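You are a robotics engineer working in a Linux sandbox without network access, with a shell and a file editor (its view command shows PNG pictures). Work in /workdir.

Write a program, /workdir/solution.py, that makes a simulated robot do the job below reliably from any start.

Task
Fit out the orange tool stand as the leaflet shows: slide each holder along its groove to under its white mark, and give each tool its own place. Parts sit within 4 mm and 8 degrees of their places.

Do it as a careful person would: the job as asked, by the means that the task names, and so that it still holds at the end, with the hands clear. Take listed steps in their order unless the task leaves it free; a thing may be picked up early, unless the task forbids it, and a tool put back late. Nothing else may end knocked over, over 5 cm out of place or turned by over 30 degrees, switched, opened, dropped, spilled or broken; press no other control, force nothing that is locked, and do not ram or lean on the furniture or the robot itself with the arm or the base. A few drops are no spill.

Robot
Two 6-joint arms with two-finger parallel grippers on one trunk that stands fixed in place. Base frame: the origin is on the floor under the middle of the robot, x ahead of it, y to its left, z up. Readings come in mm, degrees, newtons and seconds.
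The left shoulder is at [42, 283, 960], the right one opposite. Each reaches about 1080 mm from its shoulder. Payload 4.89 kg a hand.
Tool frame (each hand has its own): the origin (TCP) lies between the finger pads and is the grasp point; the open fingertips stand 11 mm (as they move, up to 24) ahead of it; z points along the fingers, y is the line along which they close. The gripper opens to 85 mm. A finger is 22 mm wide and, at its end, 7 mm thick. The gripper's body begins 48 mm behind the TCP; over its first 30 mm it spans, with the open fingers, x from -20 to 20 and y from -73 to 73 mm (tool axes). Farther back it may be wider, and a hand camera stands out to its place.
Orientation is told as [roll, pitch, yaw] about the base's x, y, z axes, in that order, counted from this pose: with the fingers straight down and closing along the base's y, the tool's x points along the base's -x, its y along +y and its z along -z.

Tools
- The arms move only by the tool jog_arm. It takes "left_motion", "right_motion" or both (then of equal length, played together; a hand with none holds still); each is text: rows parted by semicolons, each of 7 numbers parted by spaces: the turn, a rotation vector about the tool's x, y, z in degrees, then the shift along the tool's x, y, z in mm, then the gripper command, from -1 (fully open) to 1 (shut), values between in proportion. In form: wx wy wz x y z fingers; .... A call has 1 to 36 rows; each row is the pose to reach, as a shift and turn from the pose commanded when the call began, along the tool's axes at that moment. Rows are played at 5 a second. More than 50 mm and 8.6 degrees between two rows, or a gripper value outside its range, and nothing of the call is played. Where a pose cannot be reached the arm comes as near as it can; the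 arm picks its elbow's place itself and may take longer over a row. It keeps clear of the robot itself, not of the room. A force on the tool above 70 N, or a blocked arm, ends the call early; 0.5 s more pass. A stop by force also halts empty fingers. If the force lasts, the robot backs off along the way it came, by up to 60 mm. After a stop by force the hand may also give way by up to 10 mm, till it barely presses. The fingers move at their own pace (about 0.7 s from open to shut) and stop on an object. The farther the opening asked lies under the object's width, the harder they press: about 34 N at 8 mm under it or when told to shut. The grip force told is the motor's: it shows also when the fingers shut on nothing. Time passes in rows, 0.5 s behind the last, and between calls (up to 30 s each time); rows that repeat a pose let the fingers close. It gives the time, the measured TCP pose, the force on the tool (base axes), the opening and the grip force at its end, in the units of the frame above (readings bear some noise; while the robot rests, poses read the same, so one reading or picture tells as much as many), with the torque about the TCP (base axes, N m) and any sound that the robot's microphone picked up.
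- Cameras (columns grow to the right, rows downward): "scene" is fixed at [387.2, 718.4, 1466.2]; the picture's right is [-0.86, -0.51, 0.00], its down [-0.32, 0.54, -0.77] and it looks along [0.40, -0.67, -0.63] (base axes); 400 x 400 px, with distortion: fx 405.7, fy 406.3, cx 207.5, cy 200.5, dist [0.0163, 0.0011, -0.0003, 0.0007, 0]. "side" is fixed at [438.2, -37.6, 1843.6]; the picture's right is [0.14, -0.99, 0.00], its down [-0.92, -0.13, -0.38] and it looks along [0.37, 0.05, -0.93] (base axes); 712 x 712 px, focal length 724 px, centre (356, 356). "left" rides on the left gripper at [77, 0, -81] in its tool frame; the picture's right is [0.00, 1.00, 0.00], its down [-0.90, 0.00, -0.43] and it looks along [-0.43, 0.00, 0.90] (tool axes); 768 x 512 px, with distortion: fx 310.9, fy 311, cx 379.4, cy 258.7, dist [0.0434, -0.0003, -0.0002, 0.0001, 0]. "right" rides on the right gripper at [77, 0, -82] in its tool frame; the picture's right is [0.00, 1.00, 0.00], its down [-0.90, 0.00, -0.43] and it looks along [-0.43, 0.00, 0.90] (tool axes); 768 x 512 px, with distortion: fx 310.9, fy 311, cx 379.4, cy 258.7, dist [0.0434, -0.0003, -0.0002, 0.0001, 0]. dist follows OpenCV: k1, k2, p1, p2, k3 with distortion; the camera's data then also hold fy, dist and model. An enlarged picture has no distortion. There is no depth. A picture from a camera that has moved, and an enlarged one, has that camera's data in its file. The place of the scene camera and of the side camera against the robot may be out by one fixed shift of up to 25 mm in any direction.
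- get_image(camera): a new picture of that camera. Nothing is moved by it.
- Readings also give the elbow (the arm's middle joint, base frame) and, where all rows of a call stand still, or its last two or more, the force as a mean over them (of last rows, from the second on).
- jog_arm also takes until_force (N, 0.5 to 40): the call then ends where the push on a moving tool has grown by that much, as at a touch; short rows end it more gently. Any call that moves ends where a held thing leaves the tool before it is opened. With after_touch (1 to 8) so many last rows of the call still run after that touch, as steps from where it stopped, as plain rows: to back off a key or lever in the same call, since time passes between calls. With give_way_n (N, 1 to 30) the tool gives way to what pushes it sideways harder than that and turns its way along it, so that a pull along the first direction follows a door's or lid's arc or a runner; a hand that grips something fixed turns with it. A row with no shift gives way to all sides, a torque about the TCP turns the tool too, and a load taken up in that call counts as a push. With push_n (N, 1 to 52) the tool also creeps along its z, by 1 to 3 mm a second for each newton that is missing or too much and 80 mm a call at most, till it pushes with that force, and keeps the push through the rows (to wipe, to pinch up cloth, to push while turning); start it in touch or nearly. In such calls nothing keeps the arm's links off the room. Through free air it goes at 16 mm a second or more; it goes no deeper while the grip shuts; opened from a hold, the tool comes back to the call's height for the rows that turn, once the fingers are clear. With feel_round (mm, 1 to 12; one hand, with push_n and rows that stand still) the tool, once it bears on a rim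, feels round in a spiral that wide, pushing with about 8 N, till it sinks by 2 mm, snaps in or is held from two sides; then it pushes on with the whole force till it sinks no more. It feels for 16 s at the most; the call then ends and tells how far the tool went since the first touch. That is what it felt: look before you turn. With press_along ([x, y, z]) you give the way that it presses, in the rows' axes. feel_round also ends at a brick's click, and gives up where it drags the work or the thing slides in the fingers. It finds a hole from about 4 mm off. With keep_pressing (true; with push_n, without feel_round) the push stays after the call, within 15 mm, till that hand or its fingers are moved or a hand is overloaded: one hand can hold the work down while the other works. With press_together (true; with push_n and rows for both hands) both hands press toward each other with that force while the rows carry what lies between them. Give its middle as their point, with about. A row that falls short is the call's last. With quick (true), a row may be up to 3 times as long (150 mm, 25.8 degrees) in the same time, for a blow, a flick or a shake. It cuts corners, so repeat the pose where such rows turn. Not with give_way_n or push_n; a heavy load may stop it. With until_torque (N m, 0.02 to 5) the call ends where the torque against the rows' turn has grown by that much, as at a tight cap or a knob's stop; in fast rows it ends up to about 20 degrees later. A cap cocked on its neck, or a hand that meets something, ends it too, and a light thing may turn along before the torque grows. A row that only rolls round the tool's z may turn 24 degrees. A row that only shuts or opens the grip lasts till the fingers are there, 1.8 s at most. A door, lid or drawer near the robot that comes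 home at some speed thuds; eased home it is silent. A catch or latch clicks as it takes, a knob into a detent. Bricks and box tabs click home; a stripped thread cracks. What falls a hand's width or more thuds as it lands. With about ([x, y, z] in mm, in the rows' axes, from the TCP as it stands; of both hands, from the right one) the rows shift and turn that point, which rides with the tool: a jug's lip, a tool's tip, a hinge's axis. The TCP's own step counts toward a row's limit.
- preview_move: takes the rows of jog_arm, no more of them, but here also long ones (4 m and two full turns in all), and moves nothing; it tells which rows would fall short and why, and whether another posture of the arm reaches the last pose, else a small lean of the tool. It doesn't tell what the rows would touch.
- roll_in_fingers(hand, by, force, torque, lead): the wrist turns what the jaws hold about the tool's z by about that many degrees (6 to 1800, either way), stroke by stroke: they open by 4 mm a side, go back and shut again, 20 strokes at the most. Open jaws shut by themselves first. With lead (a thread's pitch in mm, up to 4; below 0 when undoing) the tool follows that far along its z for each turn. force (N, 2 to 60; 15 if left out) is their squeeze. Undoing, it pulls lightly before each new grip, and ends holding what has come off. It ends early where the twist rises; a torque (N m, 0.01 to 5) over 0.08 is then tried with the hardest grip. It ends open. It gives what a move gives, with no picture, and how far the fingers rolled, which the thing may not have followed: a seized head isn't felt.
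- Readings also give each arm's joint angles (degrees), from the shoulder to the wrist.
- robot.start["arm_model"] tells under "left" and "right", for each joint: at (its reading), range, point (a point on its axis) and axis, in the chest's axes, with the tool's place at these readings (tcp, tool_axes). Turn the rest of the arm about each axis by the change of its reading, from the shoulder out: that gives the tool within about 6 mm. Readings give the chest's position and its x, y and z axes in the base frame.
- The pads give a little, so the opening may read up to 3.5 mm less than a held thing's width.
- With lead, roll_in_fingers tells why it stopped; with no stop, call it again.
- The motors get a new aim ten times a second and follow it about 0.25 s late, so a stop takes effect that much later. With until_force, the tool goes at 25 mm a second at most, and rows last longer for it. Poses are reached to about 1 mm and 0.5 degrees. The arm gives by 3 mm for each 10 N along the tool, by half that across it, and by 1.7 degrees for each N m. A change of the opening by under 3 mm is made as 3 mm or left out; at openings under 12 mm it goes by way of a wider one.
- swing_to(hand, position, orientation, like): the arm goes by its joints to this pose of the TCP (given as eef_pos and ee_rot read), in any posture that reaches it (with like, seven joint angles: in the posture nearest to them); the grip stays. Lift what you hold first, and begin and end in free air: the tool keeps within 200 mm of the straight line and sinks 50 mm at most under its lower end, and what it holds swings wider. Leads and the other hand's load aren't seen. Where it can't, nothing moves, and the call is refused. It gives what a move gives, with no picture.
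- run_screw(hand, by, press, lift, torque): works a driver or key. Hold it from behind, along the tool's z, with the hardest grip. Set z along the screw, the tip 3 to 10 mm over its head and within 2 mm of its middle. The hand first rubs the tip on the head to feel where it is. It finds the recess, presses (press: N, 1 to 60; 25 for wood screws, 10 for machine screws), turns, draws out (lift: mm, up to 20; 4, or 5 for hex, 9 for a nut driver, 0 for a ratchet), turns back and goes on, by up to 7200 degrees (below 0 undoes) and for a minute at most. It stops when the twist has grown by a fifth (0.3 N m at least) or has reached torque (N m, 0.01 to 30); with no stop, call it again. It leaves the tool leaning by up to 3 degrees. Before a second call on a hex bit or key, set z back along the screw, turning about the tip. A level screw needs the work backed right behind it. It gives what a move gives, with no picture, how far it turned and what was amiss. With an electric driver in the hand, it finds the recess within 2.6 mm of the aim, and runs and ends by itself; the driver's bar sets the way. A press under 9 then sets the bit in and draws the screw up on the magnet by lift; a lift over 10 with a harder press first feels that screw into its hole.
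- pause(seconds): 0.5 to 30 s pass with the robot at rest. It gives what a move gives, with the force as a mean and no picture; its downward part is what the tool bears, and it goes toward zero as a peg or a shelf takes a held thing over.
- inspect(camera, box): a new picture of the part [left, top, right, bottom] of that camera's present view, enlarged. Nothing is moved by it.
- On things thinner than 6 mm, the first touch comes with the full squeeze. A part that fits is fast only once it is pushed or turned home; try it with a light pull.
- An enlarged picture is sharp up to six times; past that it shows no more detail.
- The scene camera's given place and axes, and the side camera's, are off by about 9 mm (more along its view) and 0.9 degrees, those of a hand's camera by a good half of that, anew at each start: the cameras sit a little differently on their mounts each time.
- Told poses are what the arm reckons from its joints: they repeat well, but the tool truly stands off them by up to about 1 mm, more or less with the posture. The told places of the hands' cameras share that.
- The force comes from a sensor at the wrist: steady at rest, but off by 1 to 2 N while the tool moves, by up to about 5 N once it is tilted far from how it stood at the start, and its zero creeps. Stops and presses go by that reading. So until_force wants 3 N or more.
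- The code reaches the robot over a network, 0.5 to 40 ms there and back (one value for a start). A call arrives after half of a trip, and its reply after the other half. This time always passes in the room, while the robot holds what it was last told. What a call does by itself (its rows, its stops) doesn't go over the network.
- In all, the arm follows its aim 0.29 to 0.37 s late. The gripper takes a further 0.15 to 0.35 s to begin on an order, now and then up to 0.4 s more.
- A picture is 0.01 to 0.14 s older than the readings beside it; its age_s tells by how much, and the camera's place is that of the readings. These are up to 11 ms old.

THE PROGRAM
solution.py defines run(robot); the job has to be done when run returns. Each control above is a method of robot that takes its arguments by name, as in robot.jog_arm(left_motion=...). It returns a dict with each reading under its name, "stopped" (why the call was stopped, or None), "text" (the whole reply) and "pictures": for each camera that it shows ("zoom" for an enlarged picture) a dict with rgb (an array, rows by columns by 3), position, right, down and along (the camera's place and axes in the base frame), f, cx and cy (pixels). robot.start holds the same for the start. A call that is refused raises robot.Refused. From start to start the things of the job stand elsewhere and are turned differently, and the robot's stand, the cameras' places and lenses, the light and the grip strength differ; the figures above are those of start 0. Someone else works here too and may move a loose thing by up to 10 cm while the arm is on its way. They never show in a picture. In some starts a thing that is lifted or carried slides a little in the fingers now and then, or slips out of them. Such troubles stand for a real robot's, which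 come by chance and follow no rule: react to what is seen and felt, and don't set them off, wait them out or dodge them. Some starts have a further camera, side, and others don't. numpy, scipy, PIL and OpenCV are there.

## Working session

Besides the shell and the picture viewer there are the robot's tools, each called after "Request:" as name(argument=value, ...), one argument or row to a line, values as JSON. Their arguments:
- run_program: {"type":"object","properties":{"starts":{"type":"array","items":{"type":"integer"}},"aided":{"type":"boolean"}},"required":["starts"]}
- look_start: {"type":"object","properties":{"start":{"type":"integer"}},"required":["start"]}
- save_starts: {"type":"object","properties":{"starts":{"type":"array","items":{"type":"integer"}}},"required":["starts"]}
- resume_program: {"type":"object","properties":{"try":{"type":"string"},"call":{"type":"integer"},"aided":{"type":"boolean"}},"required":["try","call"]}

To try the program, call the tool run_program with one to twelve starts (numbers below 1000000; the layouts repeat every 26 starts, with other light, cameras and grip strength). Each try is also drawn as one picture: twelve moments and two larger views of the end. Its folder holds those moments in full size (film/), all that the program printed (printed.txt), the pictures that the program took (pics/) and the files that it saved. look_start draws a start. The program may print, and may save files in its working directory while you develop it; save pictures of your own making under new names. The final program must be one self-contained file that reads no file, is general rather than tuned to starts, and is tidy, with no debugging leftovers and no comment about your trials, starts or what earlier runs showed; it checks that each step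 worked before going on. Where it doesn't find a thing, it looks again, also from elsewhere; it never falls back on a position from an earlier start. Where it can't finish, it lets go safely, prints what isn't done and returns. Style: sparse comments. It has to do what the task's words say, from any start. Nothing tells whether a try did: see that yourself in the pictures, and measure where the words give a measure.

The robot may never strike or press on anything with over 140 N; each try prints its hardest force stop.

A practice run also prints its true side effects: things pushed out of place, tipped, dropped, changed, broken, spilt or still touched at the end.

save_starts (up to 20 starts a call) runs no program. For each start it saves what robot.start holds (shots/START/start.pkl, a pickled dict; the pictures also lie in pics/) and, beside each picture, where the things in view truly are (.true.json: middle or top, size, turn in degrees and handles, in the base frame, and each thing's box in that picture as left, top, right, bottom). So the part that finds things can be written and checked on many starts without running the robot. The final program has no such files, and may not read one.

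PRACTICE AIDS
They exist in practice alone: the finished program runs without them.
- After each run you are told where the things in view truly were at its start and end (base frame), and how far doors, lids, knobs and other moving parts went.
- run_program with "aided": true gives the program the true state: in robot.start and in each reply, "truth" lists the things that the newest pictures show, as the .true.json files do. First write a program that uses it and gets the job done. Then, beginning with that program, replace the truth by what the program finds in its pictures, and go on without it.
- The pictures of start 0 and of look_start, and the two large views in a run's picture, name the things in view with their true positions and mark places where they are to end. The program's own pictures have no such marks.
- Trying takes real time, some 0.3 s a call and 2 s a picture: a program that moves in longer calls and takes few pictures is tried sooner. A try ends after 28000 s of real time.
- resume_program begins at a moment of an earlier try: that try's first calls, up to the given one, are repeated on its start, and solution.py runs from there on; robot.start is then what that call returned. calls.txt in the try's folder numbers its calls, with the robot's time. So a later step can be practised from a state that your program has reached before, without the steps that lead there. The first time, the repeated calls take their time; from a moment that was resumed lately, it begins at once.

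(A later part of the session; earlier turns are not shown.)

Request:
run_program(
  starts=[134,136,137,138,140,141,142,144,146,150,154,155],
)

```text
start 134: the program ran to its end; ended at 845 s after 427 calls; force stops 0; side effects: none; picture: runs/041_start134/film.png
truly, at the start (base frame, mm): beech tool rack middle [794.0, 439.0, 766.0], turned -78.0 degrees; walnut centre rack middle [709.0, 454.0, 766.0], turned -88.0 degrees; slatwall peg middle [839.0, 59.0, 763.0], turned -92.0 degrees; slatwall peg middle [714.0, 36.0, 763.0], turned -92.0 degrees; black slatwall pocket middle [1030.0, -185.0, 766.0], turned 85.0 degrees; red bradawl middle [758.0, 143.0, 751.0], turned -91.0 degrees; green scriber middle [817.0, 256.0, 751.0], turned -79.0 degrees; blue file middle [774.0, 194.0, 751.0], turned -90.0 degrees; silver cone centre middle [745.0, 321.0, 780.0], turned 21.0 degrees; black cup centre middle [823.0, 567.0, 779.0], turned -7.0 degrees; gold ring centre middle [1049.0, 400.0, 777.0], turned 167.0 degrees; small sanding disc middle [833.0, -265.0, 795.0], turned -90.0 degrees; yellow tape roll middle [723.0, -235.0, 752.0], turned -112.0 degrees; small cork block middle [863.0, -168.0, 754.0], turned -1.0 degrees
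truly, at the end (base frame, mm): beech tool rack middle [909.0, 259.0, 933.0], turned -90.0 degrees; walnut centre rack middle [909.0, 134.0, 855.0], turned -90.0 degrees; slatwall peg middle [900.0, -77.0, 933.0], turned -90.0 degrees; slatwall peg middle [900.0, 24.0, 933.0], turned -90.0 degrees; black slatwall pocket middle [909.0, -24.0, 777.0], turned -90.0 degrees; red bradawl middle [899.0, 298.0, 936.0], turned 89.0 degrees; green scriber middle [898.0, 259.0, 929.0], turned 91.0 degrees; blue file middle [899.0, 222.0, 924.0], turned 151.0 degrees; silver cone centre middle [900.0, 172.0, 857.0], turned -34.0 degrees; black cup centre middle [899.0, 135.0, 857.0], turned -42.0 degrees; gold ring centre middle [901.0, 96.0, 855.0], turned 166.0 degrees; small sanding disc middle [916.0, 23.0, 916.0], turned 96.0 degrees; yellow tape roll middle [908.0, -76.0, 903.0], turned 89.0 degrees; small cork block middle [907.0, -24.0, 789.0], turned -90.0 degrees

start 136: the program ran to its end; ended at 1033 s after 472 calls; force stops 0; side effects: none; picture: runs/041_start136/film.png
truly, at the start (base frame, mm): beech tool rack middle [739.0, 344.0, 766.0], turned -86.0 degrees; walnut centre rack middle [704.0, 225.0, 766.0], turned 169.0 degrees; slatwall peg middle [787.0, -61.0, 763.0], turned -88.0 degrees; slatwall peg middle [669.0, -30.0, 763.0], turned -105.0 degrees; black slatwall pocket middle [661.0, -200.0, 766.0], turned 145.0 degrees; red bradawl middle [687.0, 36.0, 751.0], turned -87.0 degrees; green scriber middle [763.0, 152.0, 751.0], turned -91.0 degrees; blue file middle [739.0, 89.0, 751.0], turned -91.0 degrees; silver cone centre middle [952.0, 209.0, 780.0], turned 169.0 degrees; black cup centre middle [946.0,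 374.0, 779.0], turned 170.0 degrees; gold ring centre middle [793.0, 451.0, 777.0], turned 103.0 degrees; small sanding disc middle [783.0, -365.0, 795.0], turned -90.0 degrees; yellow tape roll middle [894.0, -310.0, 752.0], turned -83.0 degrees; small cork block middle [732.0, -305.0, 754.0], turned -19.0 degrees
truly, at the end (base frame, mm): beech tool rack middle [859.0, 162.0, 933.0], turned -90.0 degrees; walnut centre rack middle [859.0, 35.0, 855.0], turned -90.0 degrees; slatwall peg middle [850.0, -75.0, 933.0], turned -90.0 degrees; slatwall peg middle [850.0, -177.0, 933.0], turned -90.0 degrees; black slatwall pocket middle [859.0, -125.0, 777.0], turned -90.0 degrees; red bradawl middle [849.0, 200.0, 936.0], turned 89.0 degrees; green scriber middle [850.0, 162.0, 929.0], turned 91.0 degrees; blue file middle [849.0, 125.0, 924.0], turned 89.0 degrees; silver cone centre middle [850.0, 73.0, 857.0], turned -146.0 degrees; black cup centre middle [850.0, 35.0, 857.0], turned 101.0 degrees; gold ring centre middle [851.0, -3.0, 855.0], turned 112.0 degrees; small sanding disc middle [865.0, -75.0, 916.0], turned -92.0 degrees; yellow tape roll middle [859.0, -176.0, 902.0], turned 91.0 degrees; small cork block middle [857.0, -126.0, 789.0], turned -90.0 degrees

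start 137: the program ran to its end; ended at 1212 s after 603 calls; force stops 0; side effects: none; picture: runs/041_start137/film.png
truly, at the start (base frame, mm): beech tool rack middle [692.0, 292.0, 766.0], turned -24.0 degrees; walnut centre rack middle [717.0, 439.0, 766.0], turned -81.0 degrees; slatwall peg middle [679.0, 18.0, 763.0], turned -89.0 degrees; slatwall peg middle [686.0, -116.0, 763.0], turned -88.0 degrees; black slatwall pocket middle [795.0, -51.0, 766.0], turned -91.0 degrees; red bradawl middle [692.0, 73.0, 751.0], turned -88.0 degrees; green scriber middle [744.0, 195.0, 751.0], turned -89.0 degrees; blue file middle [727.0, 140.0, 751.0], turned -90.0 degrees; silver cone centre middle [640.0, 433.0, 780.0], turned -39.0 degrees; black cup centre middle [836.0, 61.0, 779.0], turned 134.0 degrees; gold ring centre middle [796.0, 553.0, 777.0], turned -11.0 degrees; small sanding disc middle [783.0, -315.0, 795.0], turned -90.0 degrees; yellow tape roll middle [689.0, -242.0, 752.0], turned -5.0 degrees; small cork block middle [900.0, -242.0, 754.0], turned 24.0 degrees
truly, at the end (base frame, mm): beech tool rack middle [859.0, 210.0, 933.0], turned -90.0 degrees; walnut centre rack middle [859.0, 85.0, 855.0], turned -90.0 degrees; slatwall peg middle [850.0, -26.0, 933.0], turned -90.0 degrees; slatwall peg middle [850.0, -130.0, 933.0], turned -90.0 degrees; black slatwall pocket middle [859.0, -75.0, 777.0], turned -90.0 degrees; red bradawl middle [848.0, 249.0, 936.0], turned 88.0 degrees; green scriber middle [850.0, 211.0, 929.0], turned 95.0 degrees; blue file middle [850.0, 172.0, 924.0], turned 150.0 degrees; silver cone centre middle [851.0, 122.0, 857.0], turned -131.0 degrees; black cup centre middle [849.0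, 86.0, 857.0], turned -154.0 degrees; gold ring centre middle [849.0, 47.0, 855.0], turned 1.0 degrees; small sanding disc middle [866.0, -25.0, 916.0], turned -91.0 degrees; yellow tape roll middle [861.0, -130.0, 902.0], turned -69.0 degrees; small cork block middle [857.0, -75.0, 789.0], turned 91.0 degrees

start 138: the program ran to its end; ended at 995 s after 494 calls; force stops 0; side effects: none; picture: runs/041_start138/film.png
truly, at the start (base frame, mm): beech tool rack middle [743.0, 252.0, 766.0], turned -72.0 degrees; walnut centre rack middle [625.0, 243.0, 766.0], turned 111.0 degrees; slatwall peg middle [684.0, -84.0, 763.0], turned -66.0 degrees; slatwall peg middle [664.0, -194.0, 763.0], turned -72.0 degrees; black slatwall pocket middle [834.0, -111.0, 766.0], turned 157.0 degrees; red bradawl middle [754.0, -18.0, 751.0], turned -87.0 degrees; green scriber middle [714.0, 112.0, 751.0], turned -73.0 degrees; blue file middle [744.0, 43.0, 751.0], turned -89.0 degrees; silver cone centre middle [692.0, 401.0, 780.0], turned -136.0 degrees; black cup centre middle [1069.0, 143.0, 779.0], turned 73.0 degrees; gold ring centre middle [967.0, 377.0, 777.0], turned -86.0 degrees; small sanding disc middle [783.0, -415.0, 795.0], turned -90.0 degrees; yellow tape roll middle [930.0, -375.0, 752.0], turned 168.0 degrees; small cork block middle [805.0, -323.0, 754.0], turned -25.0 degrees
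truly, at the end (base frame, mm): beech tool rack middle [859.0, 110.0, 933.0], turned -90.0 degrees; walnut centre rack middle [859.0, -14.0, 855.0], turned -90.0 degrees; slatwall peg middle [850.0, -228.0, 933.0], turned -90.0 degrees; slatwall peg middle [850.0, -125.0, 933.0], turned -90.0 degrees; black slatwall pocket middle [859.0, -175.0, 777.0], turned -90.0 degrees; red bradawl middle [849.0, 148.0, 936.0], turned 89.0 degrees; green scriber middle [849.0, 110.0, 929.0], turned 89.0 degrees; blue file middle [850.0, 71.0, 924.0], turned 89.0 degrees; silver cone centre middle [851.0, 23.0, 857.0], turned 147.0 degrees; black cup centre middle [850.0, -14.0, 857.0], turned 55.0 degrees; gold ring centre middle [851.0, -53.0, 855.0], turned -127.0 degrees; small sanding disc middle [865.0, -124.0, 916.0], turned 90.0 degrees; yellow tape roll middle [859.0, -228.0, 903.0], turned -91.0 degrees; small cork block middle [856.0, -175.0, 789.0], turned -89.0 degrees

start 140: the program ran to its end; ended at 934 s after 442 calls; force stops 0; side effects: none; picture: runs/041_start140/film.png
truly, at the start (base frame, mm): beech tool rack middle [712.0, 280.0, 766.0], turned 170.0 degrees; walnut centre rack middle [1022.0, 205.0, 766.0], turned -173.0 degrees; slatwall peg middle [760.0, -89.0, 763.0], turned -72.0 degrees; slatwall peg middle [666.0, -86.0, 763.0], turned -84.0 degrees; black slatwall pocket middle [686.0, -275.0, 766.0], turned -153.0 degrees; red bradawl middle [719.0, -11.0, 751.0], turned -93.0 degrees; green scriber middle [752.0, 96.0, 751.0], turned -90.0 degrees; blue file middle [724.0, 44.0, 751.0], turned -90.0 degrees; silver cone centre middle [744.0, 382.0, 780.0], turned -34.0 degrees; black cup centre middle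 [1041.0, 271.0, 779.0], turned 54.0 degrees; gold ring centre middle [779.0, 145.0, 782.0], turned -112.0 degrees; small sanding disc middle [783.0, -415.0, 795.0], turned -90.0 degrees; yellow tape roll middle [663.0, -376.0, 752.0], turned -97.0 degrees; small cork block middle [856.0, -315.0, 754.0], turned 4.0 degrees; walnut segment middle [660.0, 464.0, 751.0], turned -87.0 degrees
truly, at the end (base frame, mm): beech tool rack middle [859.0, 110.0, 933.0], turned -90.0 degrees; walnut centre rack middle [859.0, -15.0, 855.0], turned -90.0 degrees; slatwall peg middle [850.0, -125.0, 933.0], turned -90.0 degrees; slatwall peg middle [850.0, -228.0, 933.0], turned -90.0 degrees; black slatwall pocket middle [859.0, -176.0, 777.0], turned -90.0 degrees; red bradawl middle [848.0, 149.0, 936.0], turned 89.0 degrees; green scriber middle [848.0, 111.0, 929.0], turned 89.0 degrees; blue file middle [850.0, 73.0, 924.0], turned 89.0 degrees; silver cone centre middle [850.0, 22.0, 857.0], turned -68.0 degrees; black cup centre middle [849.0, -15.0, 857.0], turned 50.0 degrees; gold ring centre middle [850.0, -53.0, 855.0], turned -109.0 degrees; small sanding disc middle [865.0, -126.0, 916.0], turned 96.0 degrees; yellow tape roll middle [859.0, -227.0, 903.0], turned -89.0 degrees; small cork block middle [857.0, -176.0, 789.0], turned 91.0 degrees

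start 141: the program ran to its end; ended at 1838 s after 562 calls; force stops 0; side effects: none; picture: runs/041_start141/film.png
truly, at the start (base frame, mm): beech tool rack middle [1050.0, 280.0, 766.0], turned 122.0 degrees; walnut centre rack middle [690.0, 353.0, 766.0], turned 38.0 degrees; slatwall peg middle [785.0, -172.0, 763.0], turned -82.0 degrees; slatwall peg middle [808.0, -109.0, 763.0], turned -104.0 degrees; black slatwall pocket middle [685.0, -228.0, 766.0], turned -19.0 degrees; red bradawl middle [687.0, -29.0, 751.0], turned -91.0 degrees; green scriber middle [715.0, 123.0, 751.0], turned -88.0 degrees; blue file middle [737.0, 52.0, 751.0], turned -77.0 degrees; silver cone centre middle [707.0, 221.0, 780.0], turned -141.0 degrees; black cup centre middle [627.0, 182.0, 779.0], turned 164.0 degrees; gold ring centre middle [854.0, 63.0, 777.0], turned 138.0 degrees; small sanding disc middle [783.0, -415.0, 795.0], turned -90.0 degrees; yellow tape roll middle [665.0, -383.0, 752.0], turned -53.0 degrees; small cork block middle [846.0, -340.0, 754.0], turned 15.0 degrees
truly, at the end (base frame, mm): beech tool rack middle [1129.0, 250.0, 766.0], turned 116.0 degrees; walnut centre rack middle [859.0, -15.0, 855.0], turned -90.0 degrees; slatwall peg middle [850.0, -126.0, 933.0], turned -90.0 degrees; slatwall peg middle [850.0, -229.0, 933.0], turned -90.0 degrees; black slatwall pocket middle [859.0, -174.0, 777.0], turned -90.0 degrees; red bradawl middle [687.0, -29.0, 751.0], turned -91.0 degrees; green scriber middle [715.0, 123.0, 751.0], turned -88.0 degrees; blue file middle [737.0, 52.0, 751.0], turned -77.0 degrees; silver cone centre middle [850.0, 23.0, 857.0], turned 164.0 degrees; black cup centre middle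 [850.0, -14.0, 857.0], turned 125.0 degrees; gold ring centre middle [851.0, -53.0, 855.0], turned 143.0 degrees; small sanding disc middle [866.0, -127.0, 916.0], turned 96.0 degrees; yellow tape roll middle [859.0, -229.0, 903.0], turned 91.0 degrees; small cork block middle [858.0, -174.0, 789.0], turned 90.0 degrees
Not done: the beech rack, because the beech rack is not to be found.
Not done: the blue tool, because the beech rack is not up.
Not done: the green tool, because the beech rack is not up.
Not done: the red tool, because the beech rack is not up.

start 142: the program ran to its end; ended at 987 s after 479 calls; force stops 0; side effects: none; picture: runs/041_start142/film.png
truly, at the start (base frame, mm): beech tool rack middle [804.0, 385.0, 766.0], turned -90.0 degrees; walnut centre rack middle [721.0, 417.0, 766.0], turned -75.0 degrees; slatwall peg middle [748.0, 5.0, 763.0], turned -93.0 degrees; slatwall peg middle [751.0, -122.0, 763.0], turned -77.0 degrees; black slatwall pocket middle [961.0, -243.0, 766.0], turned 121.0 degrees; red bradawl middle [814.0, 87.0, 751.0], turned -86.0 degrees; green scriber middle [769.0, 200.0, 751.0], turned -90.0 degrees; blue file middle [756.0, 142.0, 751.0], turned -89.0 degrees; silver cone centre middle [1047.0, 352.0, 780.0], turned 167.0 degrees; black cup centre middle [957.0, 370.0, 779.0], turned -72.0 degrees; gold ring centre middle [748.0, 256.0, 777.0], turned 177.0 degrees; small sanding disc middle [833.0, -315.0, 795.0], turned -90.0 degrees; yellow tape roll middle [740.0, -216.0, 752.0], turned -26.0 degrees; small cork block middle [857.0, -195.0, 754.0], turned -14.0 degrees
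truly, at the end (base frame, mm): beech tool rack middle [909.0, 210.0, 933.0], turned -90.0 degrees; walnut centre rack middle [909.0, 84.0, 855.0], turned -90.0 degrees; slatwall peg middle [900.0, -25.0, 933.0], turned -90.0 degrees; slatwall peg middle [900.0, -129.0, 933.0], turned -90.0 degrees; black slatwall pocket middle [909.0, -75.0, 777.0], turned -90.0 degrees; red bradawl middle [898.0, 248.0, 936.0], turned 90.0 degrees; green scriber middle [900.0, 209.0, 929.0], turned 89.0 degrees; blue file middle [899.0, 172.0, 924.0], turned 90.0 degrees; silver cone centre middle [900.0, 121.0, 857.0], turned 116.0 degrees; black cup centre middle [900.0, 84.0, 857.0], turned -60.0 degrees; gold ring centre middle [900.0, 46.0, 855.0], turned 180.0 degrees; small sanding disc middle [916.0, -24.0, 916.0], turned 92.0 degrees; yellow tape roll middle [909.0, -129.0, 903.0], turned -87.0 degrees; small cork block middle [908.0, -75.0, 789.0], turned 91.0 degrees

start 144: the program crashed; ended at 552 s after 252 calls; force stops 0; side effects: none; picture: runs/041_start144/film.png
truly, at the start (base frame, mm): beech tool rack middle [771.0, 230.0, 766.0], turned -94.0 degrees; walnut centre rack middle [689.0, 244.0, 766.0], turned -93.0 degrees; slatwall peg middle [737.0, -75.0, 763.0], turned -93.0 degrees; slatwall peg middle [808.0, -186.0, 763.0], turned -70.0 degrees; black slatwall pocket middle [932.0, -370.0, 766.0], turned 8.0 degrees; red bradawl middle [757.0, 18.0, 751.0], turned -86.0 degrees; green scriber middle [741.0, 127.0, 751.0], turned -86.0 degrees; blue file middle [800.0, 75.0, 751.0], turned -90.0 degrees; silver cone centre middle [914.0, 92.0, 780.0], turned -18.0 degrees; black cup centre middle [808.0, 339.0, 779.0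], turned -130.0 degrees; gold ring centre middle [809.0, 393.0, 777.0], turned -147.0 degrees; small sanding disc middle [833.0, -415.0, 795.0], turned -90.0 degrees; yellow tape roll middle [719.0, -346.0, 752.0], turned 140.0 degrees; small cork block middle [852.0, -292.0, 754.0], turned -4.0 degrees
truly, at the end (base frame, mm): beech tool rack middle [909.0, 110.0, 933.0], turned -90.0 degrees; walnut centre rack middle [909.0, -15.0, 855.0], turned -90.0 degrees; slatwall peg middle [737.0, -75.0, 763.0], turned -93.0 degrees; slatwall peg middle [808.0, -186.0, 763.0], turned -70.0 degrees; black slatwall pocket middle [909.0, -176.0, 777.0], turned -90.0 degrees; red bradawl middle [757.0, 18.0, 751.0], turned -86.0 degrees; green scriber middle [741.0, 127.0, 751.0], turned -86.0 degrees; blue file middle [901.0, 70.0, 924.0], turned 93.0 degrees; silver cone centre middle [901.0, 22.0, 857.0], turned -56.0 degrees; black cup centre middle [899.0, -16.0, 857.0], turned -157.0 degrees; gold ring centre middle [901.0, -53.0, 855.0], turned 138.0 degrees; small sanding disc middle [833.0, -415.0, 795.0], turned -90.0 degrees; yellow tape roll middle [719.0, -346.0, 752.0], turned 140.0 degrees; small cork block middle [906.0, -175.0, 789.0], turned 89.0 degrees; star knob bolt middle [948.0, 455.0, 810.0], turned -90.0 degrees; leaflet middle [1230.0, -41.0, 1003.0], turned -91.0 degrees
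Traceback (most recent call last):
  File "solution.py", line 2639, in run
    try: _run(_Robot(robot))
         ~~~~^^^^^^^^^^^^^^^
  File "solution.py", line 2571, in run
    Fitter(robot).fit_out()
    ~~~~~~~~~~~~~~~~~~~~~^^
  File "solution.py", line 2554, in fit_out
    self.work(step)
    ~~~~~~~~~^^^^^^
  File "solution.py", line 2539, in work
    self.do(step)
    ~~~~~~~^^^^^^
  File "solution.py", line 2603, in g
    try: r = f(*a, **k)
             ~^^^^^^^^^
  File "solution.py", line 2508, in do
    self.settle(step)
    ~~~~~~~~~~~^^^^^^
  File "solution.py", line 2487, in settle
    self.check(step, anew=True)
    ~~~~~~~~~~^^^^^^^^^^^^^^^^^
  File "solution.py", line 2606, in g
    if after: after(keep, r, *a, **k)
              ~~~~~^^^^^^^^^^^^^^^^^^
TypeError: <lambda>() got an unexpected keyword argument 'anew'

start 146: the program ran to its end; ended at 907 s after 457 calls; force stops 0; side effects: none; picture: runs/041_start146/film.png
truly, at the start (base frame, mm): beech tool rack middle [752.0, 356.0, 766.0], turned 115.0 degrees; walnut centre rack middle [650.0, 407.0, 766.0], turned -86.0 degrees; slatwall peg middle [794.0, -28.0, 763.0], turned -119.0 degrees; slatwall peg middle [720.0, -118.0, 763.0], turned -94.0 degrees; black slatwall pocket middle [937.0, -254.0, 766.0], turned 142.0 degrees; red bradawl middle [706.0, 74.0, 751.0], turned -98.0 degrees; green scriber middle [719.0, 200.0, 751.0], turned -90.0 degrees; blue file middle [728.0, 143.0, 751.0], turned -90.0 degrees; silver cone centre middle [795.0, 243.0, 785.0], turned 106.0 degrees; black cup centre middle [650.0, 267.0, 779.0], turned -171.0 degrees; gold ring centre middle [959.0, 383.0, 777.0], turned 94.0 degrees; small sanding disc middle [783.0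, -315.0, 795.0], turned -90.0 degrees; yellow tape roll middle [668.0, -330.0, 752.0], turned -64.0 degrees; small cork block middle [650.0, -208.0, 754.0], turned -16.0 degrees
truly, at the end (base frame, mm): beech tool rack middle [859.0, 211.0, 933.0], turned -90.0 degrees; walnut centre rack middle [859.0, 84.0, 855.0], turned -90.0 degrees; slatwall peg middle [850.0, -127.0, 933.0], turned -90.0 degrees; slatwall peg middle [850.0, -26.0, 933.0], turned -90.0 degrees; black slatwall pocket middle [859.0, -76.0, 777.0], turned -90.0 degrees; red bradawl middle [849.0, 249.0, 936.0], turned 89.0 degrees; green scriber middle [850.0, 210.0, 929.0], turned 90.0 degrees; blue file middle [850.0, 173.0, 924.0], turned 150.0 degrees; silver cone centre middle [850.0, 121.0, 857.0], turned 86.0 degrees; black cup centre middle [850.0, 84.0, 857.0], turned 124.0 degrees; gold ring centre middle [850.0, 46.0, 855.0], turned 94.0 degrees; small sanding disc middle [866.0, -25.0, 916.0], turned -91.0 degrees; yellow tape roll middle [858.0, -127.0, 903.0], turned 88.0 degrees; small cork block middle [856.0, -76.0, 789.0], turned -88.0 degrees

start 150: the program ran to its end; ended at 871 s after 435 calls; force stops 0; side effects: none; picture: runs/041_start150/film.png
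truly, at the start (base frame, mm): beech tool rack middle [753.0, 380.0, 766.0], turned -89.0 degrees; walnut centre rack middle [673.0, 418.0, 766.0], turned -99.0 degrees; slatwall peg middle [661.0, 31.0, 763.0], turned -102.0 degrees; slatwall peg middle [715.0, -98.0, 763.0], turned -69.0 degrees; black slatwall pocket middle [936.0, -81.0, 766.0], turned 77.0 degrees; red bradawl middle [708.0, 98.0, 751.0], turned -88.0 degrees; green scriber middle [699.0, 225.0, 751.0], turned -86.0 degrees; blue file middle [696.0, 156.0, 751.0], turned -95.0 degrees; silver cone centre middle [899.0, 455.0, 780.0], turned -80.0 degrees; black cup centre middle [782.0, 281.0, 779.0], turned -111.0 degrees; gold ring centre middle [724.0, 288.0, 777.0], turned 19.0 degrees; small sanding disc middle [783.0, -315.0, 795.0], turned -90.0 degrees; yellow tape roll middle [678.0, -319.0, 752.0], turned -109.0 degrees; small cork block middle [897.0, -276.0, 754.0], turned 2.0 degrees
truly, at the end (base frame, mm): beech tool rack middle [859.0, 211.0, 933.0], turned -90.0 degrees; walnut centre rack middle [859.0, 85.0, 855.0], turned -90.0 degrees; slatwall peg middle [850.0, -25.0, 933.0], turned -90.0 degrees; slatwall peg middle [850.0, -127.0, 933.0], turned -90.0 degrees; black slatwall pocket middle [859.0, -76.0, 777.0], turned -90.0 degrees; red bradawl middle [848.0, 250.0, 936.0], turned 91.0 degrees; green scriber middle [850.0, 210.0, 929.0], turned 89.0 degrees; blue file middle [850.0, 172.0, 924.0], turned 150.0 degrees; silver cone centre middle [850.0, 122.0, 857.0], turned -130.0 degrees; black cup centre middle [850.0, 85.0, 857.0], turned -174.0 degrees; gold ring centre middle [851.0, 47.0, 855.0], turned 11.0 degrees; small sanding disc middle [866.0,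 -25.0, 916.0], turned -91.0 degrees; yellow tape roll middle [860.0, -130.0, 902.0], turned -89.0 degrees; small cork block middle [856.0, -76.0, 789.0], turned -90.0 degrees

start 154: the program ran to its end; ended at 1146 s after 525 calls; force stops 0; side effects: none; picture: runs/041_start154/film.png
truly, at the start (base frame, mm): beech tool rack middle [913.0, -76.0, 766.0], turned 45.0 degrees; walnut centre rack middle [1040.0, -297.0, 766.0], turned 51.0 degrees; slatwall peg middle [703.0, -429.0, 763.0], turned -112.0 degrees; slatwall peg middle [560.0, -371.0, 763.0], turned -143.0 degrees; black slatwall pocket middle [572.0, -688.0, 766.0], turned 19.0 degrees; red bradawl middle [712.0, -318.0, 751.0], turned -126.0 degrees; green scriber middle [846.0, -288.0, 751.0], turned -133.0 degrees; blue file middle [755.0, -268.0, 751.0], turned -135.0 degrees; silver cone centre middle [822.0, -182.0, 780.0], turned 171.0 degrees; black cup centre middle [882.0, -476.0, 779.0], turned -114.0 degrees; gold ring centre middle [1050.0, -409.0, 777.0], turned 173.0 degrees; small sanding disc middle [472.0, -635.0, 795.0], turned -135.0 degrees; yellow tape roll middle [496.0, -464.0, 752.0], turned -84.0 degrees; small cork block middle [548.0, -565.0, 754.0], turned -54.0 degrees
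truly, at the end (base frame, mm): beech tool rack middle [896.0, -319.0, 933.0], turned -135.0 degrees; walnut centre rack middle [808.0, -406.0, 855.0], turned -135.0 degrees; slatwall peg middle [652.0, -550.0, 933.0], turned -135.0 degrees; slatwall peg middle [725.0, -477.0, 933.0], turned -135.0 degrees; black slatwall pocket middle [696.0, -520.0, 777.0], turned -135.0 degrees; red bradawl middle [916.0, -286.0, 936.0], turned 104.0 degrees; green scriber middle [890.0, -313.0, 929.0], turned 105.0 degrees; blue file middle [862.0, -339.0, 924.0], turned 104.0 degrees; silver cone centre middle [829.0, -373.0, 857.0], turned 59.0 degrees; black cup centre middle [802.0, -398.0, 857.0], turned 73.0 degrees; gold ring centre middle [776.0, -427.0, 855.0], turned 68.0 degrees; small sanding disc middle [737.0, -487.0, 916.0], turned -135.0 degrees; yellow tape roll middle [659.0, -557.0, 903.0], turned 48.0 degrees; small cork block middle [692.0, -516.0, 789.0], turned -134.0 degrees

start 155: the program ran to its end; ended at 2508 s after 910 calls; force stops 0; side effects: none; picture: runs/041_start155/film.png
truly, at the start (base frame, mm): beech tool rack middle [942.0, -536.0, 766.0], turned 29.0 degrees; walnut centre rack middle [927.0, -343.0, 766.0], turned 98.0 degrees; slatwall peg middle [632.0, -254.0, 763.0], turned 176.0 degrees; slatwall peg middle [543.0, -302.0, 763.0], turned -152.0 degrees; black slatwall pocket middle [282.0, -261.0, 766.0], turned 163.0 degrees; red bradawl middle [685.0, -388.0, 751.0], turned -180.0 degrees; green scriber middle [825.0, -365.0, 751.0], turned -168.0 degrees; blue file middle [749.0, -332.0, 751.0], turned 180.0 degrees; silver cone centre middle [1101.0, -250.0, 780.0], turned 164.0 degrees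; black cup centre middle [925.0, -251.0, 779.0], turned -37.0 degrees; gold ring centre middle [1056.0, -593.0, 777.0], turned 140.0 degrees; small sanding disc middle [285.0, -383.0, 795.0], turned -180.0 degrees; yellow tape roll middle [413.0, -590.0, 752.0], turned 99.0 degrees; small cork block middle [374.0, -254.0, 754.0], turned -95.0 degrees; leaflet middle [648.0, -774.0, 1003.0], turned -180.0 degrees
truly, at the end (base frame, mm): beech tool rack middle [812.0, -458.0, 933.0], turned -180.0 degrees; walnut centre rack middle [685.0, -458.0, 855.0], turned -180.0 degrees; slatwall peg middle [472.0, -450.0, 933.0], turned -180.0 degrees; slatwall peg middle [576.0, -450.0, 933.0], turned -180.0 degrees; black slatwall pocket middle [525.0, -459.0, 777.0], turned -180.0 degrees; red bradawl middle [849.0, -450.0, 936.0], turned 60.0 degrees; green scriber middle [811.0, -448.0, 929.0], turned 60.0 degrees; blue file middle [774.0, -450.0, 924.0], turned 60.0 degrees; silver cone centre middle [723.0, -450.0, 857.0], turned 30.0 degrees; black cup centre middle [685.0, -449.0, 857.0], turned -99.0 degrees; gold ring centre middle [647.0, -450.0, 855.0], turned -165.0 degrees; small sanding disc middle [575.0, -466.0, 916.0], turned -1.0 degrees; yellow tape roll middle [472.0, -459.0, 903.0], turned 1.0 degrees; small cork block middle [525.0, -453.0, 788.0], turned 0.0 degrees; leaflet middle [648.0, -774.0, 1003.0], turned -180.0 degrees
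```

```bash
cd /workdir; cat dev_log.py; cat ov.sh lg.sh; ./ov.sh 041_start141 | head -150
```

```text
import time as _time, pickle as _pickle, traceback as _tb
np.set_printoptions(precision=2, suppress=True, linewidth=200)
_LOG = open('log.txt', 'w', buffering=1)
_S = dict(t=0, calls=0, pics=0, shop=None)
def log(*a): print(f"[{_S['calls']} t{_S['t']:.0f} c{_time.process_time():.0f}]", *a, file=_LOG)
def six(T): return np.r_[np.degrees(rotvec(T)), T[:3, 3]]
class _Robot:
    def __init__(self, r): self.r, self.start, self.Refused = r, r.start, r.Refused
    def __getattr__(self, n):
        def call(**k):
            try: rep = getattr(self.r, n)(**k)
            except self.r.Refused as e:
                log('   REFUSED', n, str(e)[:300], k if n == 'swing_to' else ''); raise
            _S['calls'] += 1; _S['t'] = rep.get('t', _S['t'])
            if n == 'jog_arm' and (rep['stopped'] or 'until_force' in k):
                h = 'left' if 'left_motion' in k else 'right'
                log('   jog', h[0], k.get('until_force'), 'F', np.array(rep[h + '_contact_force']), 'op', rep[h + '_opening'], str(rep['stopped'])[:70], np.array(rep[h + '_joint angles']) if 'blocked' in str(rep['stopped']) else '')
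            for line in rep['text'].split('\n'):
                if 'leant' in line or 'struck' in line or 'microphone' in line or 'sound' in line: log('   TEXT', line)
            if n == 'swing_to': log('   swing', np.array(k['like']), np.array(rep[k['hand'] + '_joint angles']) - k['like'], rep['stopped'])
            if n == 'jog_arm' and rep.get('sound'): log('   sound', rep['sound'])
            return rep
        return call
def _wrap(cls, name, before=None, after=None):
    f = getattr(cls, name) if cls else globals()[name]
    def g(*a, **k):
        keep = before(*a, **k) if before else None
        try: r = f(*a, **k)
        except Trouble as e:
            log('  !', name, e); raise
        if after: after(keep, r, *a, **k)
        return r
    if cls: setattr(cls, name, g)
    else: globals()[name] = g
def _save(keep, v, arm, *a, **k):
    _S['pics'] += 1; w = _S['shop']
    _pickle.dump(dict(png=cv2.imencode('.png', v.rgb)[1], f=v.f, c=v.centre, balls=v.balls, hand=arm.hand, mount=v.mount.copy(), T=arm.T, q=arm.q, opening=arm.opening,
        load=arm.load and arm.load.name, hold=arm.hold, board=w.board.T, parts={n: (p.T, p.placed) for n, p in w.parts.items()}), open(f"v{_S['pics']:03d}.pkl", 'wb'))
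    log('   look', _S['pics'], arm.hand[0])
_wrap(Arm, 'look', None, _save)
_S['fits'] = []
_wrap(Fit, '__init__', None, lambda k, r, fit, *a, **kw: _S.__setitem__('fits', _S['fits'][-40:] + [fit]))
def _ag(n=1): return ' '.join(f'{f.agreement:.2f}/{f.seen:.0f}' for f in _S['fits'][-n:])
def _st(T): return six(inv(_S['shop'].board.T) @ T)
_wrap(Workshop, 'survey', None, lambda k, r, w: log('survey', six(w.board.T), six(w.left.mount), six(w.right.mount), '\n' + '\n'.join(f'     {n} {None if p.T is None else p.middle}' for n, p in w.parts.items())))
_wrap(Workshop, 'sight_load', lambda w, arm, v: (arm.hold, _S['fits'].clear()), lambda k, r, w, arm, v: log('  hold', six(arm.hold @ inv(k[0])), len(_S['fits']), f"{_S['fits'][0].agreement:.2f} best {max(f.agreement for f in _S['fits']):.2f}/{_S['fits'][0].seen:.0f}"))
_wrap(Workshop, 'sight_board', None, lambda k, r, w, v, near: log('  board', apply(r @ inv(w.board.T), near) - near, _ag()))
_wrap(Workshop, 'sight_holder', lambda *a: _S['fits'].clear(), lambda k, r, w, v, b, near: log('  holder', b.name, None if r is None else round((inv(w.board.T) @ b.T)[1, 3] - MARKS[b.name][0], 1), len(_S['fits']) - 1, f"{_S['fits'][1].agreement:.2f} best {max(f.agreement for f in _S['fits'][1:]):.2f}/{_S['fits'][1].seen:.0f}"))
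_wrap(Arm, 'feel', lambda arm, d: (arm.T, _S['t']), lambda k, r, arm, d: log('  feel', arm.T[:3, 3] - k[0][:3, 3], f"{_S['t'] - k[1]:.0f} s", arm.force))
_wrap(Hang, 'runs_true', None, lambda k, r, s, w, arm: log('  true', r, apply(inv(s.support.T) @ s.part.T, (0, 0, NECK)) - (0, s.mouth, s.groove), _st(s.part.T)[:3]))
_wrap(Fitter, 'let_go', lambda w, arm, *a: log('  let_go', arm.load.name, _st(arm.T @ arm.hold)[3:]))
_wrap(Workshop, 'confirm', lambda w, v, p: p.T, lambda k, r, w, v, p: log('  confirm', p.name, six(inv(k) @ p.T), f'{Fit([v], p.shape, p.T, freedoms(), w.bodies(p), (0.5,)).agreement:.2f}'))
_wrap(Workshop, 'seek', lambda w, p: log(' seek', p.name), lambda k, r, w, p: log(' found', p.name, p.middle, _st(p.T)))
_wrap(Search, 'find', None, lambda k, r, s, m, *a, **kw: log('   find', [n for n, p in _S['shop'].parts.items() if p.model is m][0], f'{r[0]:.2f}'))
_wrap(Fitter, 'take', lambda w, p: log(' take', p.part.name, p.arm.hand, f'cost {p.cost:.1f} w {p.width}', 'z', (p.part.T @ p.hand)[:3, 2], 'x', (p.part.T @ p.hand)[:3, 0]), lambda k, r, w, p: log('  held', p.arm.opening, p.arm.force))
_wrap(Fitter, 'set_down', lambda w, arm, *a: (arm.load, log(' set_down'))[0], lambda k, r, w, arm, *a: log('  put', k.name, k.middle, _st(k.T)))
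_wrap(Fitter, 'bring', lambda w, arm, s: log(' bring'), lambda k, r, w, arm, s: log('  at z', arm.T[:3, 2], 'x', arm.T[:3, 0]))
_wrap(Fitter, 'push', lambda w, p, pt, way, o: (p.T, log(' push', p.name, way))[0], lambda k, r, w, p, *a: log('  pushed', p.T[:3, 3] - k[:3, 3]))
_wrap(Fitter, 'check', None, lambda k, r, w, s: log(' check', s.part.name, s.error(), np.array(s.part.off(s.goal)), _ag()))
_wrap(Fitter, 'do', lambda w, s: log('DO', s.part.name))
_wrap(Fitter, '__init__', None, lambda k, r, w, robot: _S.__setitem__('shop', w))
_run = run
def run(robot):
    try: _run(_Robot(robot))
    except Exception:
        log(_tb.format_exc()); raise
    finally: log('end')
_wrap(None, 'handover', None, lambda k, r, w, g, p: log(' handover', g.hand, r[0], f'cost {r[1].cost:.1f}', r[1].hand[:3, 3], r[1].hand[:3, 2], r[1].start, r[2]))
_wrap(Fitter, 'grasp', None, lambda k, r, w, p: log('  grasped', p.arm.hand, p.arm.opening, p.arm.force))

_wrap(Arm, 'arrived', None, lambda k, r, arm, reply, T: None if r or reply['stopped'] or 'first touch' in reply['text'] or 'felt' in reply['text'] or apart(T, arm.T)[1] < 2 else log('   SHORT', np.array(apart(T, arm.T)), arm.q, reply['text'][:300].replace('\n', ' | ')))
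_wrap(Fitter, 'nudge', lambda w, p, *a: log(' nudge', p.name, _st(p.T)))
def _desc(w, s):
    L = inv(w.board.T) @ s.tools; tip = (lambda T: apply(T @ s.rake.hold, s.rake.part.shape.low[2] * EZ)) if s.rake else (lambda T: apply(T, fingertip(0) * EZ))
    return f"cost {s.cost:.1f} way {(s.way @ w.board.T[:3, :3]).round()} tip {tip(L[1]).round()}->{tip(L[4]).round()} z {L[1][:3, 2].round(2)} rake {s.rake and -(L[1] @ s.rake.hold)[:3, 2].round(2)} {[b.name for b in s.blockers]}"
_wrap(None, 'stroke', None, lambda k, r, w, arm, *a: log('  stroke', arm.hand, r and _desc(w, r)))
#!/bin/bash
for r in "$@"; do echo "== $r"; grep "  ! do\|handover \|seek\|found\|TEXT\|  put\|REFUSED\|FAULT" runs/$r/log.txt | grep -v "! seek\|! handover" | sed 's/ t[0-9]* c[0-9]*\]//; s/\[ */[/g; s/  */ /g; s/\(\.[0-9]\)[0-9]/\1/g; s/\(handover [a-z]*\).*/\1/; s/\(put .*\]\) \[.*/\1/; s/! do the /!/; s/\(found [a-z ]*\)\[[^]]*\] \[[^ ]* [^ ]* [^ ]* /\1[/; s/\.[0-9]*//g; s/^\[//' | grep -v "left the fingers\|seek" | cut -c1-90 | tr '\n' ';'; echo; done
#!/bin/bash
# lg.sh run from to [exclude]
awk -v a=$2 -v b=$3 '{n=substr($1,2)+0; if($1~/^\[/ && n>=a && n<=b) print}' runs/$1/log.txt | grep -v "${4:-zzzz}" | grep -v "   ! take\|   ! confirm\|jog . 6 F.*None" | sed 's/| t:.*//; s/stopped in row \([0-9]*\) ([a-z ]*): the force.*/stop \1/; s/stopped in row \([0-9]*\) ([a-z ]*)/stop \1/; s/ t[0-9]* c[0-9]*\]//; s/  */ /g; s/\[ /[/g' | cut -c1-140
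== 041_start141
51 put cork block [656 -115 753];67 put outer peg [971 -440 763];164 put gold centre [674 -225 777];229 !beech rack is gone;292 !beech rack is not to be found;337 !beech rack is not to be found;379 !outer peg is not on the stand;389 found outer peg [-68 -103 0];507 !beech rack is not to be found;553 !beech rack is not to be found;
```

View /workdir/runs/041_start141/film.png

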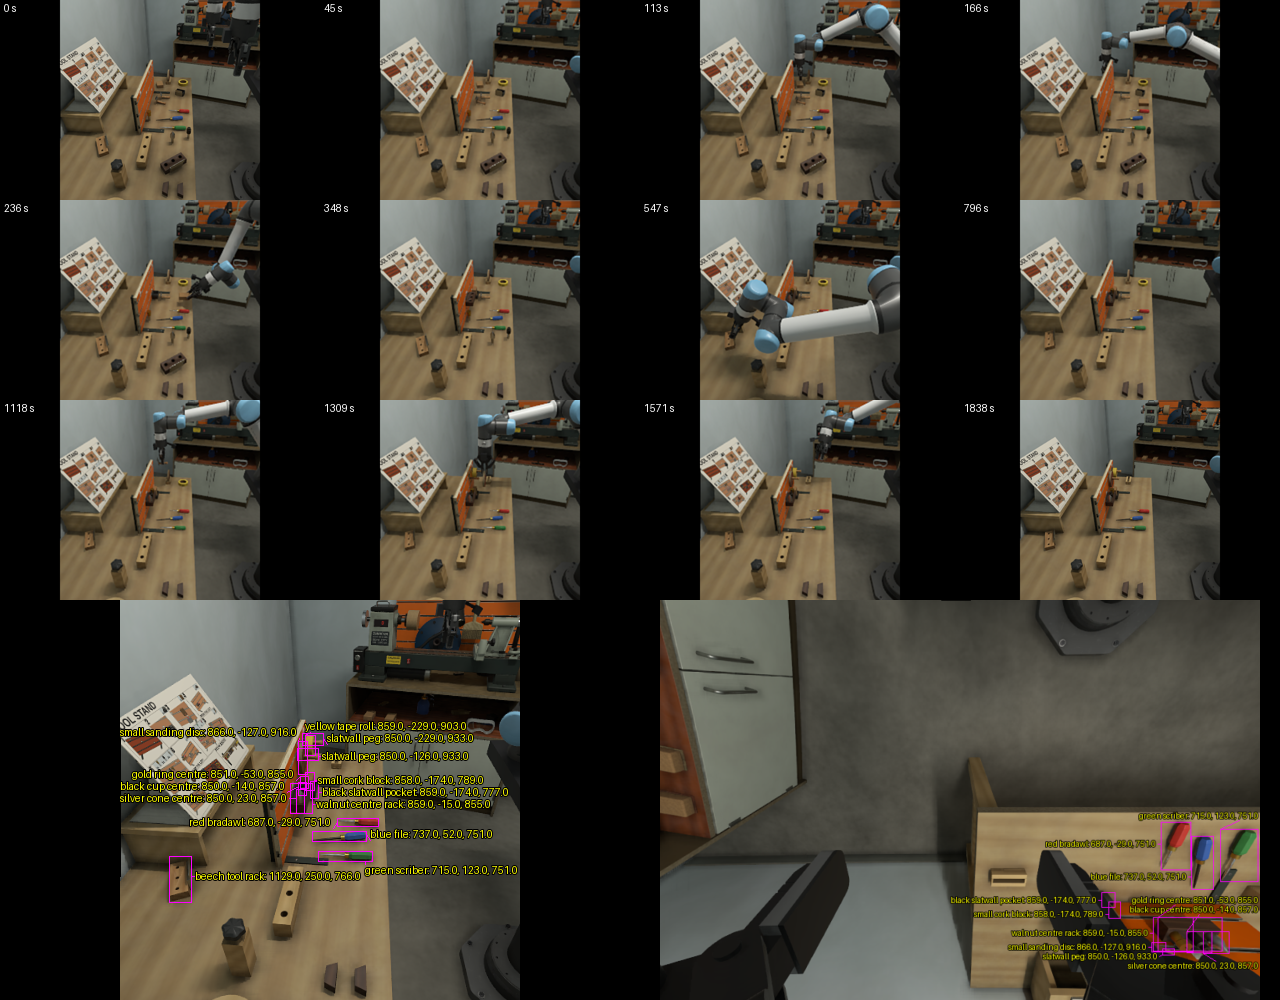

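```bash
cd /workdir; ./lg.sh 041_start141 205 345 | head -150; wc -l src/*
```

```text
[206 look 45 r
[206 board [-0.43 0.43 -0.07] 0.66/504
[206 holder walnut rack 0.7 1 0.80 best 0.80/182
[206 check black centre [0.25 0.65 2.56] [2.65 0.29] 0.70/76
[206 DO silver centre
[206 take silver centre right cost 3.7 w 24.0 z [0.7 0.13 -0.71] x [-0.7 -0.13 -0.71]
[208 look 46 r
[208 find silver centre 0.51
[208 confirm silver centre [-0.15 0.26 0.58 0.29 0.03 0.39] 0.77
[215 grasped right 23.8 [-1.3 0.9 -3.3]
[215 held 23.8 [-1.3 0.9 -3.3]
[215 bring
[216 at z [0.52 -0.5 -0.7 ] x [-0.49 0.5 -0.72]
[217 look 47 r
[217 hold [-0.06 -0.37 0.29 0.34 -0.24 -0.91] 2 0.71 best 0.71/86
[217 board [-1.25 1.04 0.36] 0.69/451
[217 holder walnut rack -0.5 14 0.63 best 0.63/166
[220 jog r 3 F [-2. 0.5 -3.4] op 23.8 None 
[221 jog r 5 F [-2.9 0.2 -2.7] op 23.8 None 
[222 jog r 3 F [-2. 0.6 -1.1] op 23.8 stop 7
[222 let_go silver centre [-28.43 72.99 77.97]
[226 look 48 r
[226 board [-0.49 -0.01 0.36] 0.69/740
[226 holder walnut rack 0.6 1 0.70 best 0.70/153
[226 check silver centre [-0.26 -0.36 0.83] [0.94 0.91] 0.69/50
[226 DO beech rack
[226 take beech rack left cost 1.7 w 44.0 z [0.26 -0.43 -0.87] x [0.46 -0.74 0.5 ]
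[229 look 49 l
[229 find beech rack 0.11
[229 ! do the beech rack is gone
[229 DO beech rack
[229 seek beech rack
[231 look 50 l
[231 find beech rack 0.16
[234 look 51 l
[234 find beech rack 0.15
[234 find beech rack 0.26
[236 look 52 l
[239 look 53 l
[241 look 54 l
[241 find beech rack 0.27
[243 look 55 l
[243 find beech rack 0.12
[243 find beech rack 0.12
[246 look 56 l
[246 find beech rack 0.00
[248 look 57 l
[248 find beech rack 0.34
[250 look 58 l
[252 look 59 l
[255 look 60 r
[255 find beech rack 0.12
[258 look 61 l
[258 find beech rack 0.10
[258 find beech rack 0.15
[261 look 62 r
[261 find beech rack 0.10
[263 look 63 r
[267 look 64 r
[270 look 65 r
[273 look 66 l
[276 look 67 r
[278 look 68 r
[278 find beech rack 0.00
[281 look 69 r
[281 find beech rack 0.00
[281 find beech rack 0.00
[283 look 70 r
[283 find beech rack 0.00
[287 look 71 l
[287 find beech rack 0.00
[289 look 72 l
[289 find beech rack 0.00
[292 look 73 r
[292 find beech rack 0.00
[292 find beech rack 0.00
[292 ! seek the beech rack is not to be found
[292 ! do the beech rack is not to be found
[292 DO beech rack
[292 seek beech rack
[294 look 74 r
[294 find beech rack 0.22
[296 look 75 r
[296 find beech rack 0.22
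[296 find beech rack 0.24
[299 look 76 l
[299 find beech rack 0.16
[299 find beech rack 0.21
[301 look 77 l
[301 find beech rack 0.00
[305 look 78 r
[307 look 79 r
[309 look 80 r
[312 look 81 l
[315 look 82 l
[317 look 83 l
[317 find beech rack 0.12
[319 look 84 l
[319 find beech rack 0.00
[319 find beech rack 0.43
[321 look 85 l
[323 look 86 l
[325 look 87 l
[325 find beech rack 0.04
[327 look 88 l
[327 find beech rack 0.00
[331 look 89 r
[331 find beech rack 0.00
[333 look 90 r
[333 find beech rack 0.00
[337 look 91 l
[337 find beech rack 0.00
[337 find beech rack 0.18
[337 ! seek the beech rack is not to be found
[337 ! do the beech rack is not to be found
[337 DO inner peg
[337 take inner peg right cost 4.2 w 13 z [0.09 0.01 -1. ] x [-0.99 -0.14 -0.1 ]
[340 look 92 r
[340 find inner peg 0.69
[340 confirm inner peg [-0.1 -0.28 -0.15 1. 0.43 -0.13] 0.75
   231 src/a_geom.py
    46 src/b_stand.py
   148 src/c_arm.py
   244 src/d_parts.py
   221 src/e_vision.py
   165 src/f_search.py
   215 src/g_hand.py
   319 src/h_shop.py
   366 src/i_plan.py
   618 src/j_job.py
  2573 total
```

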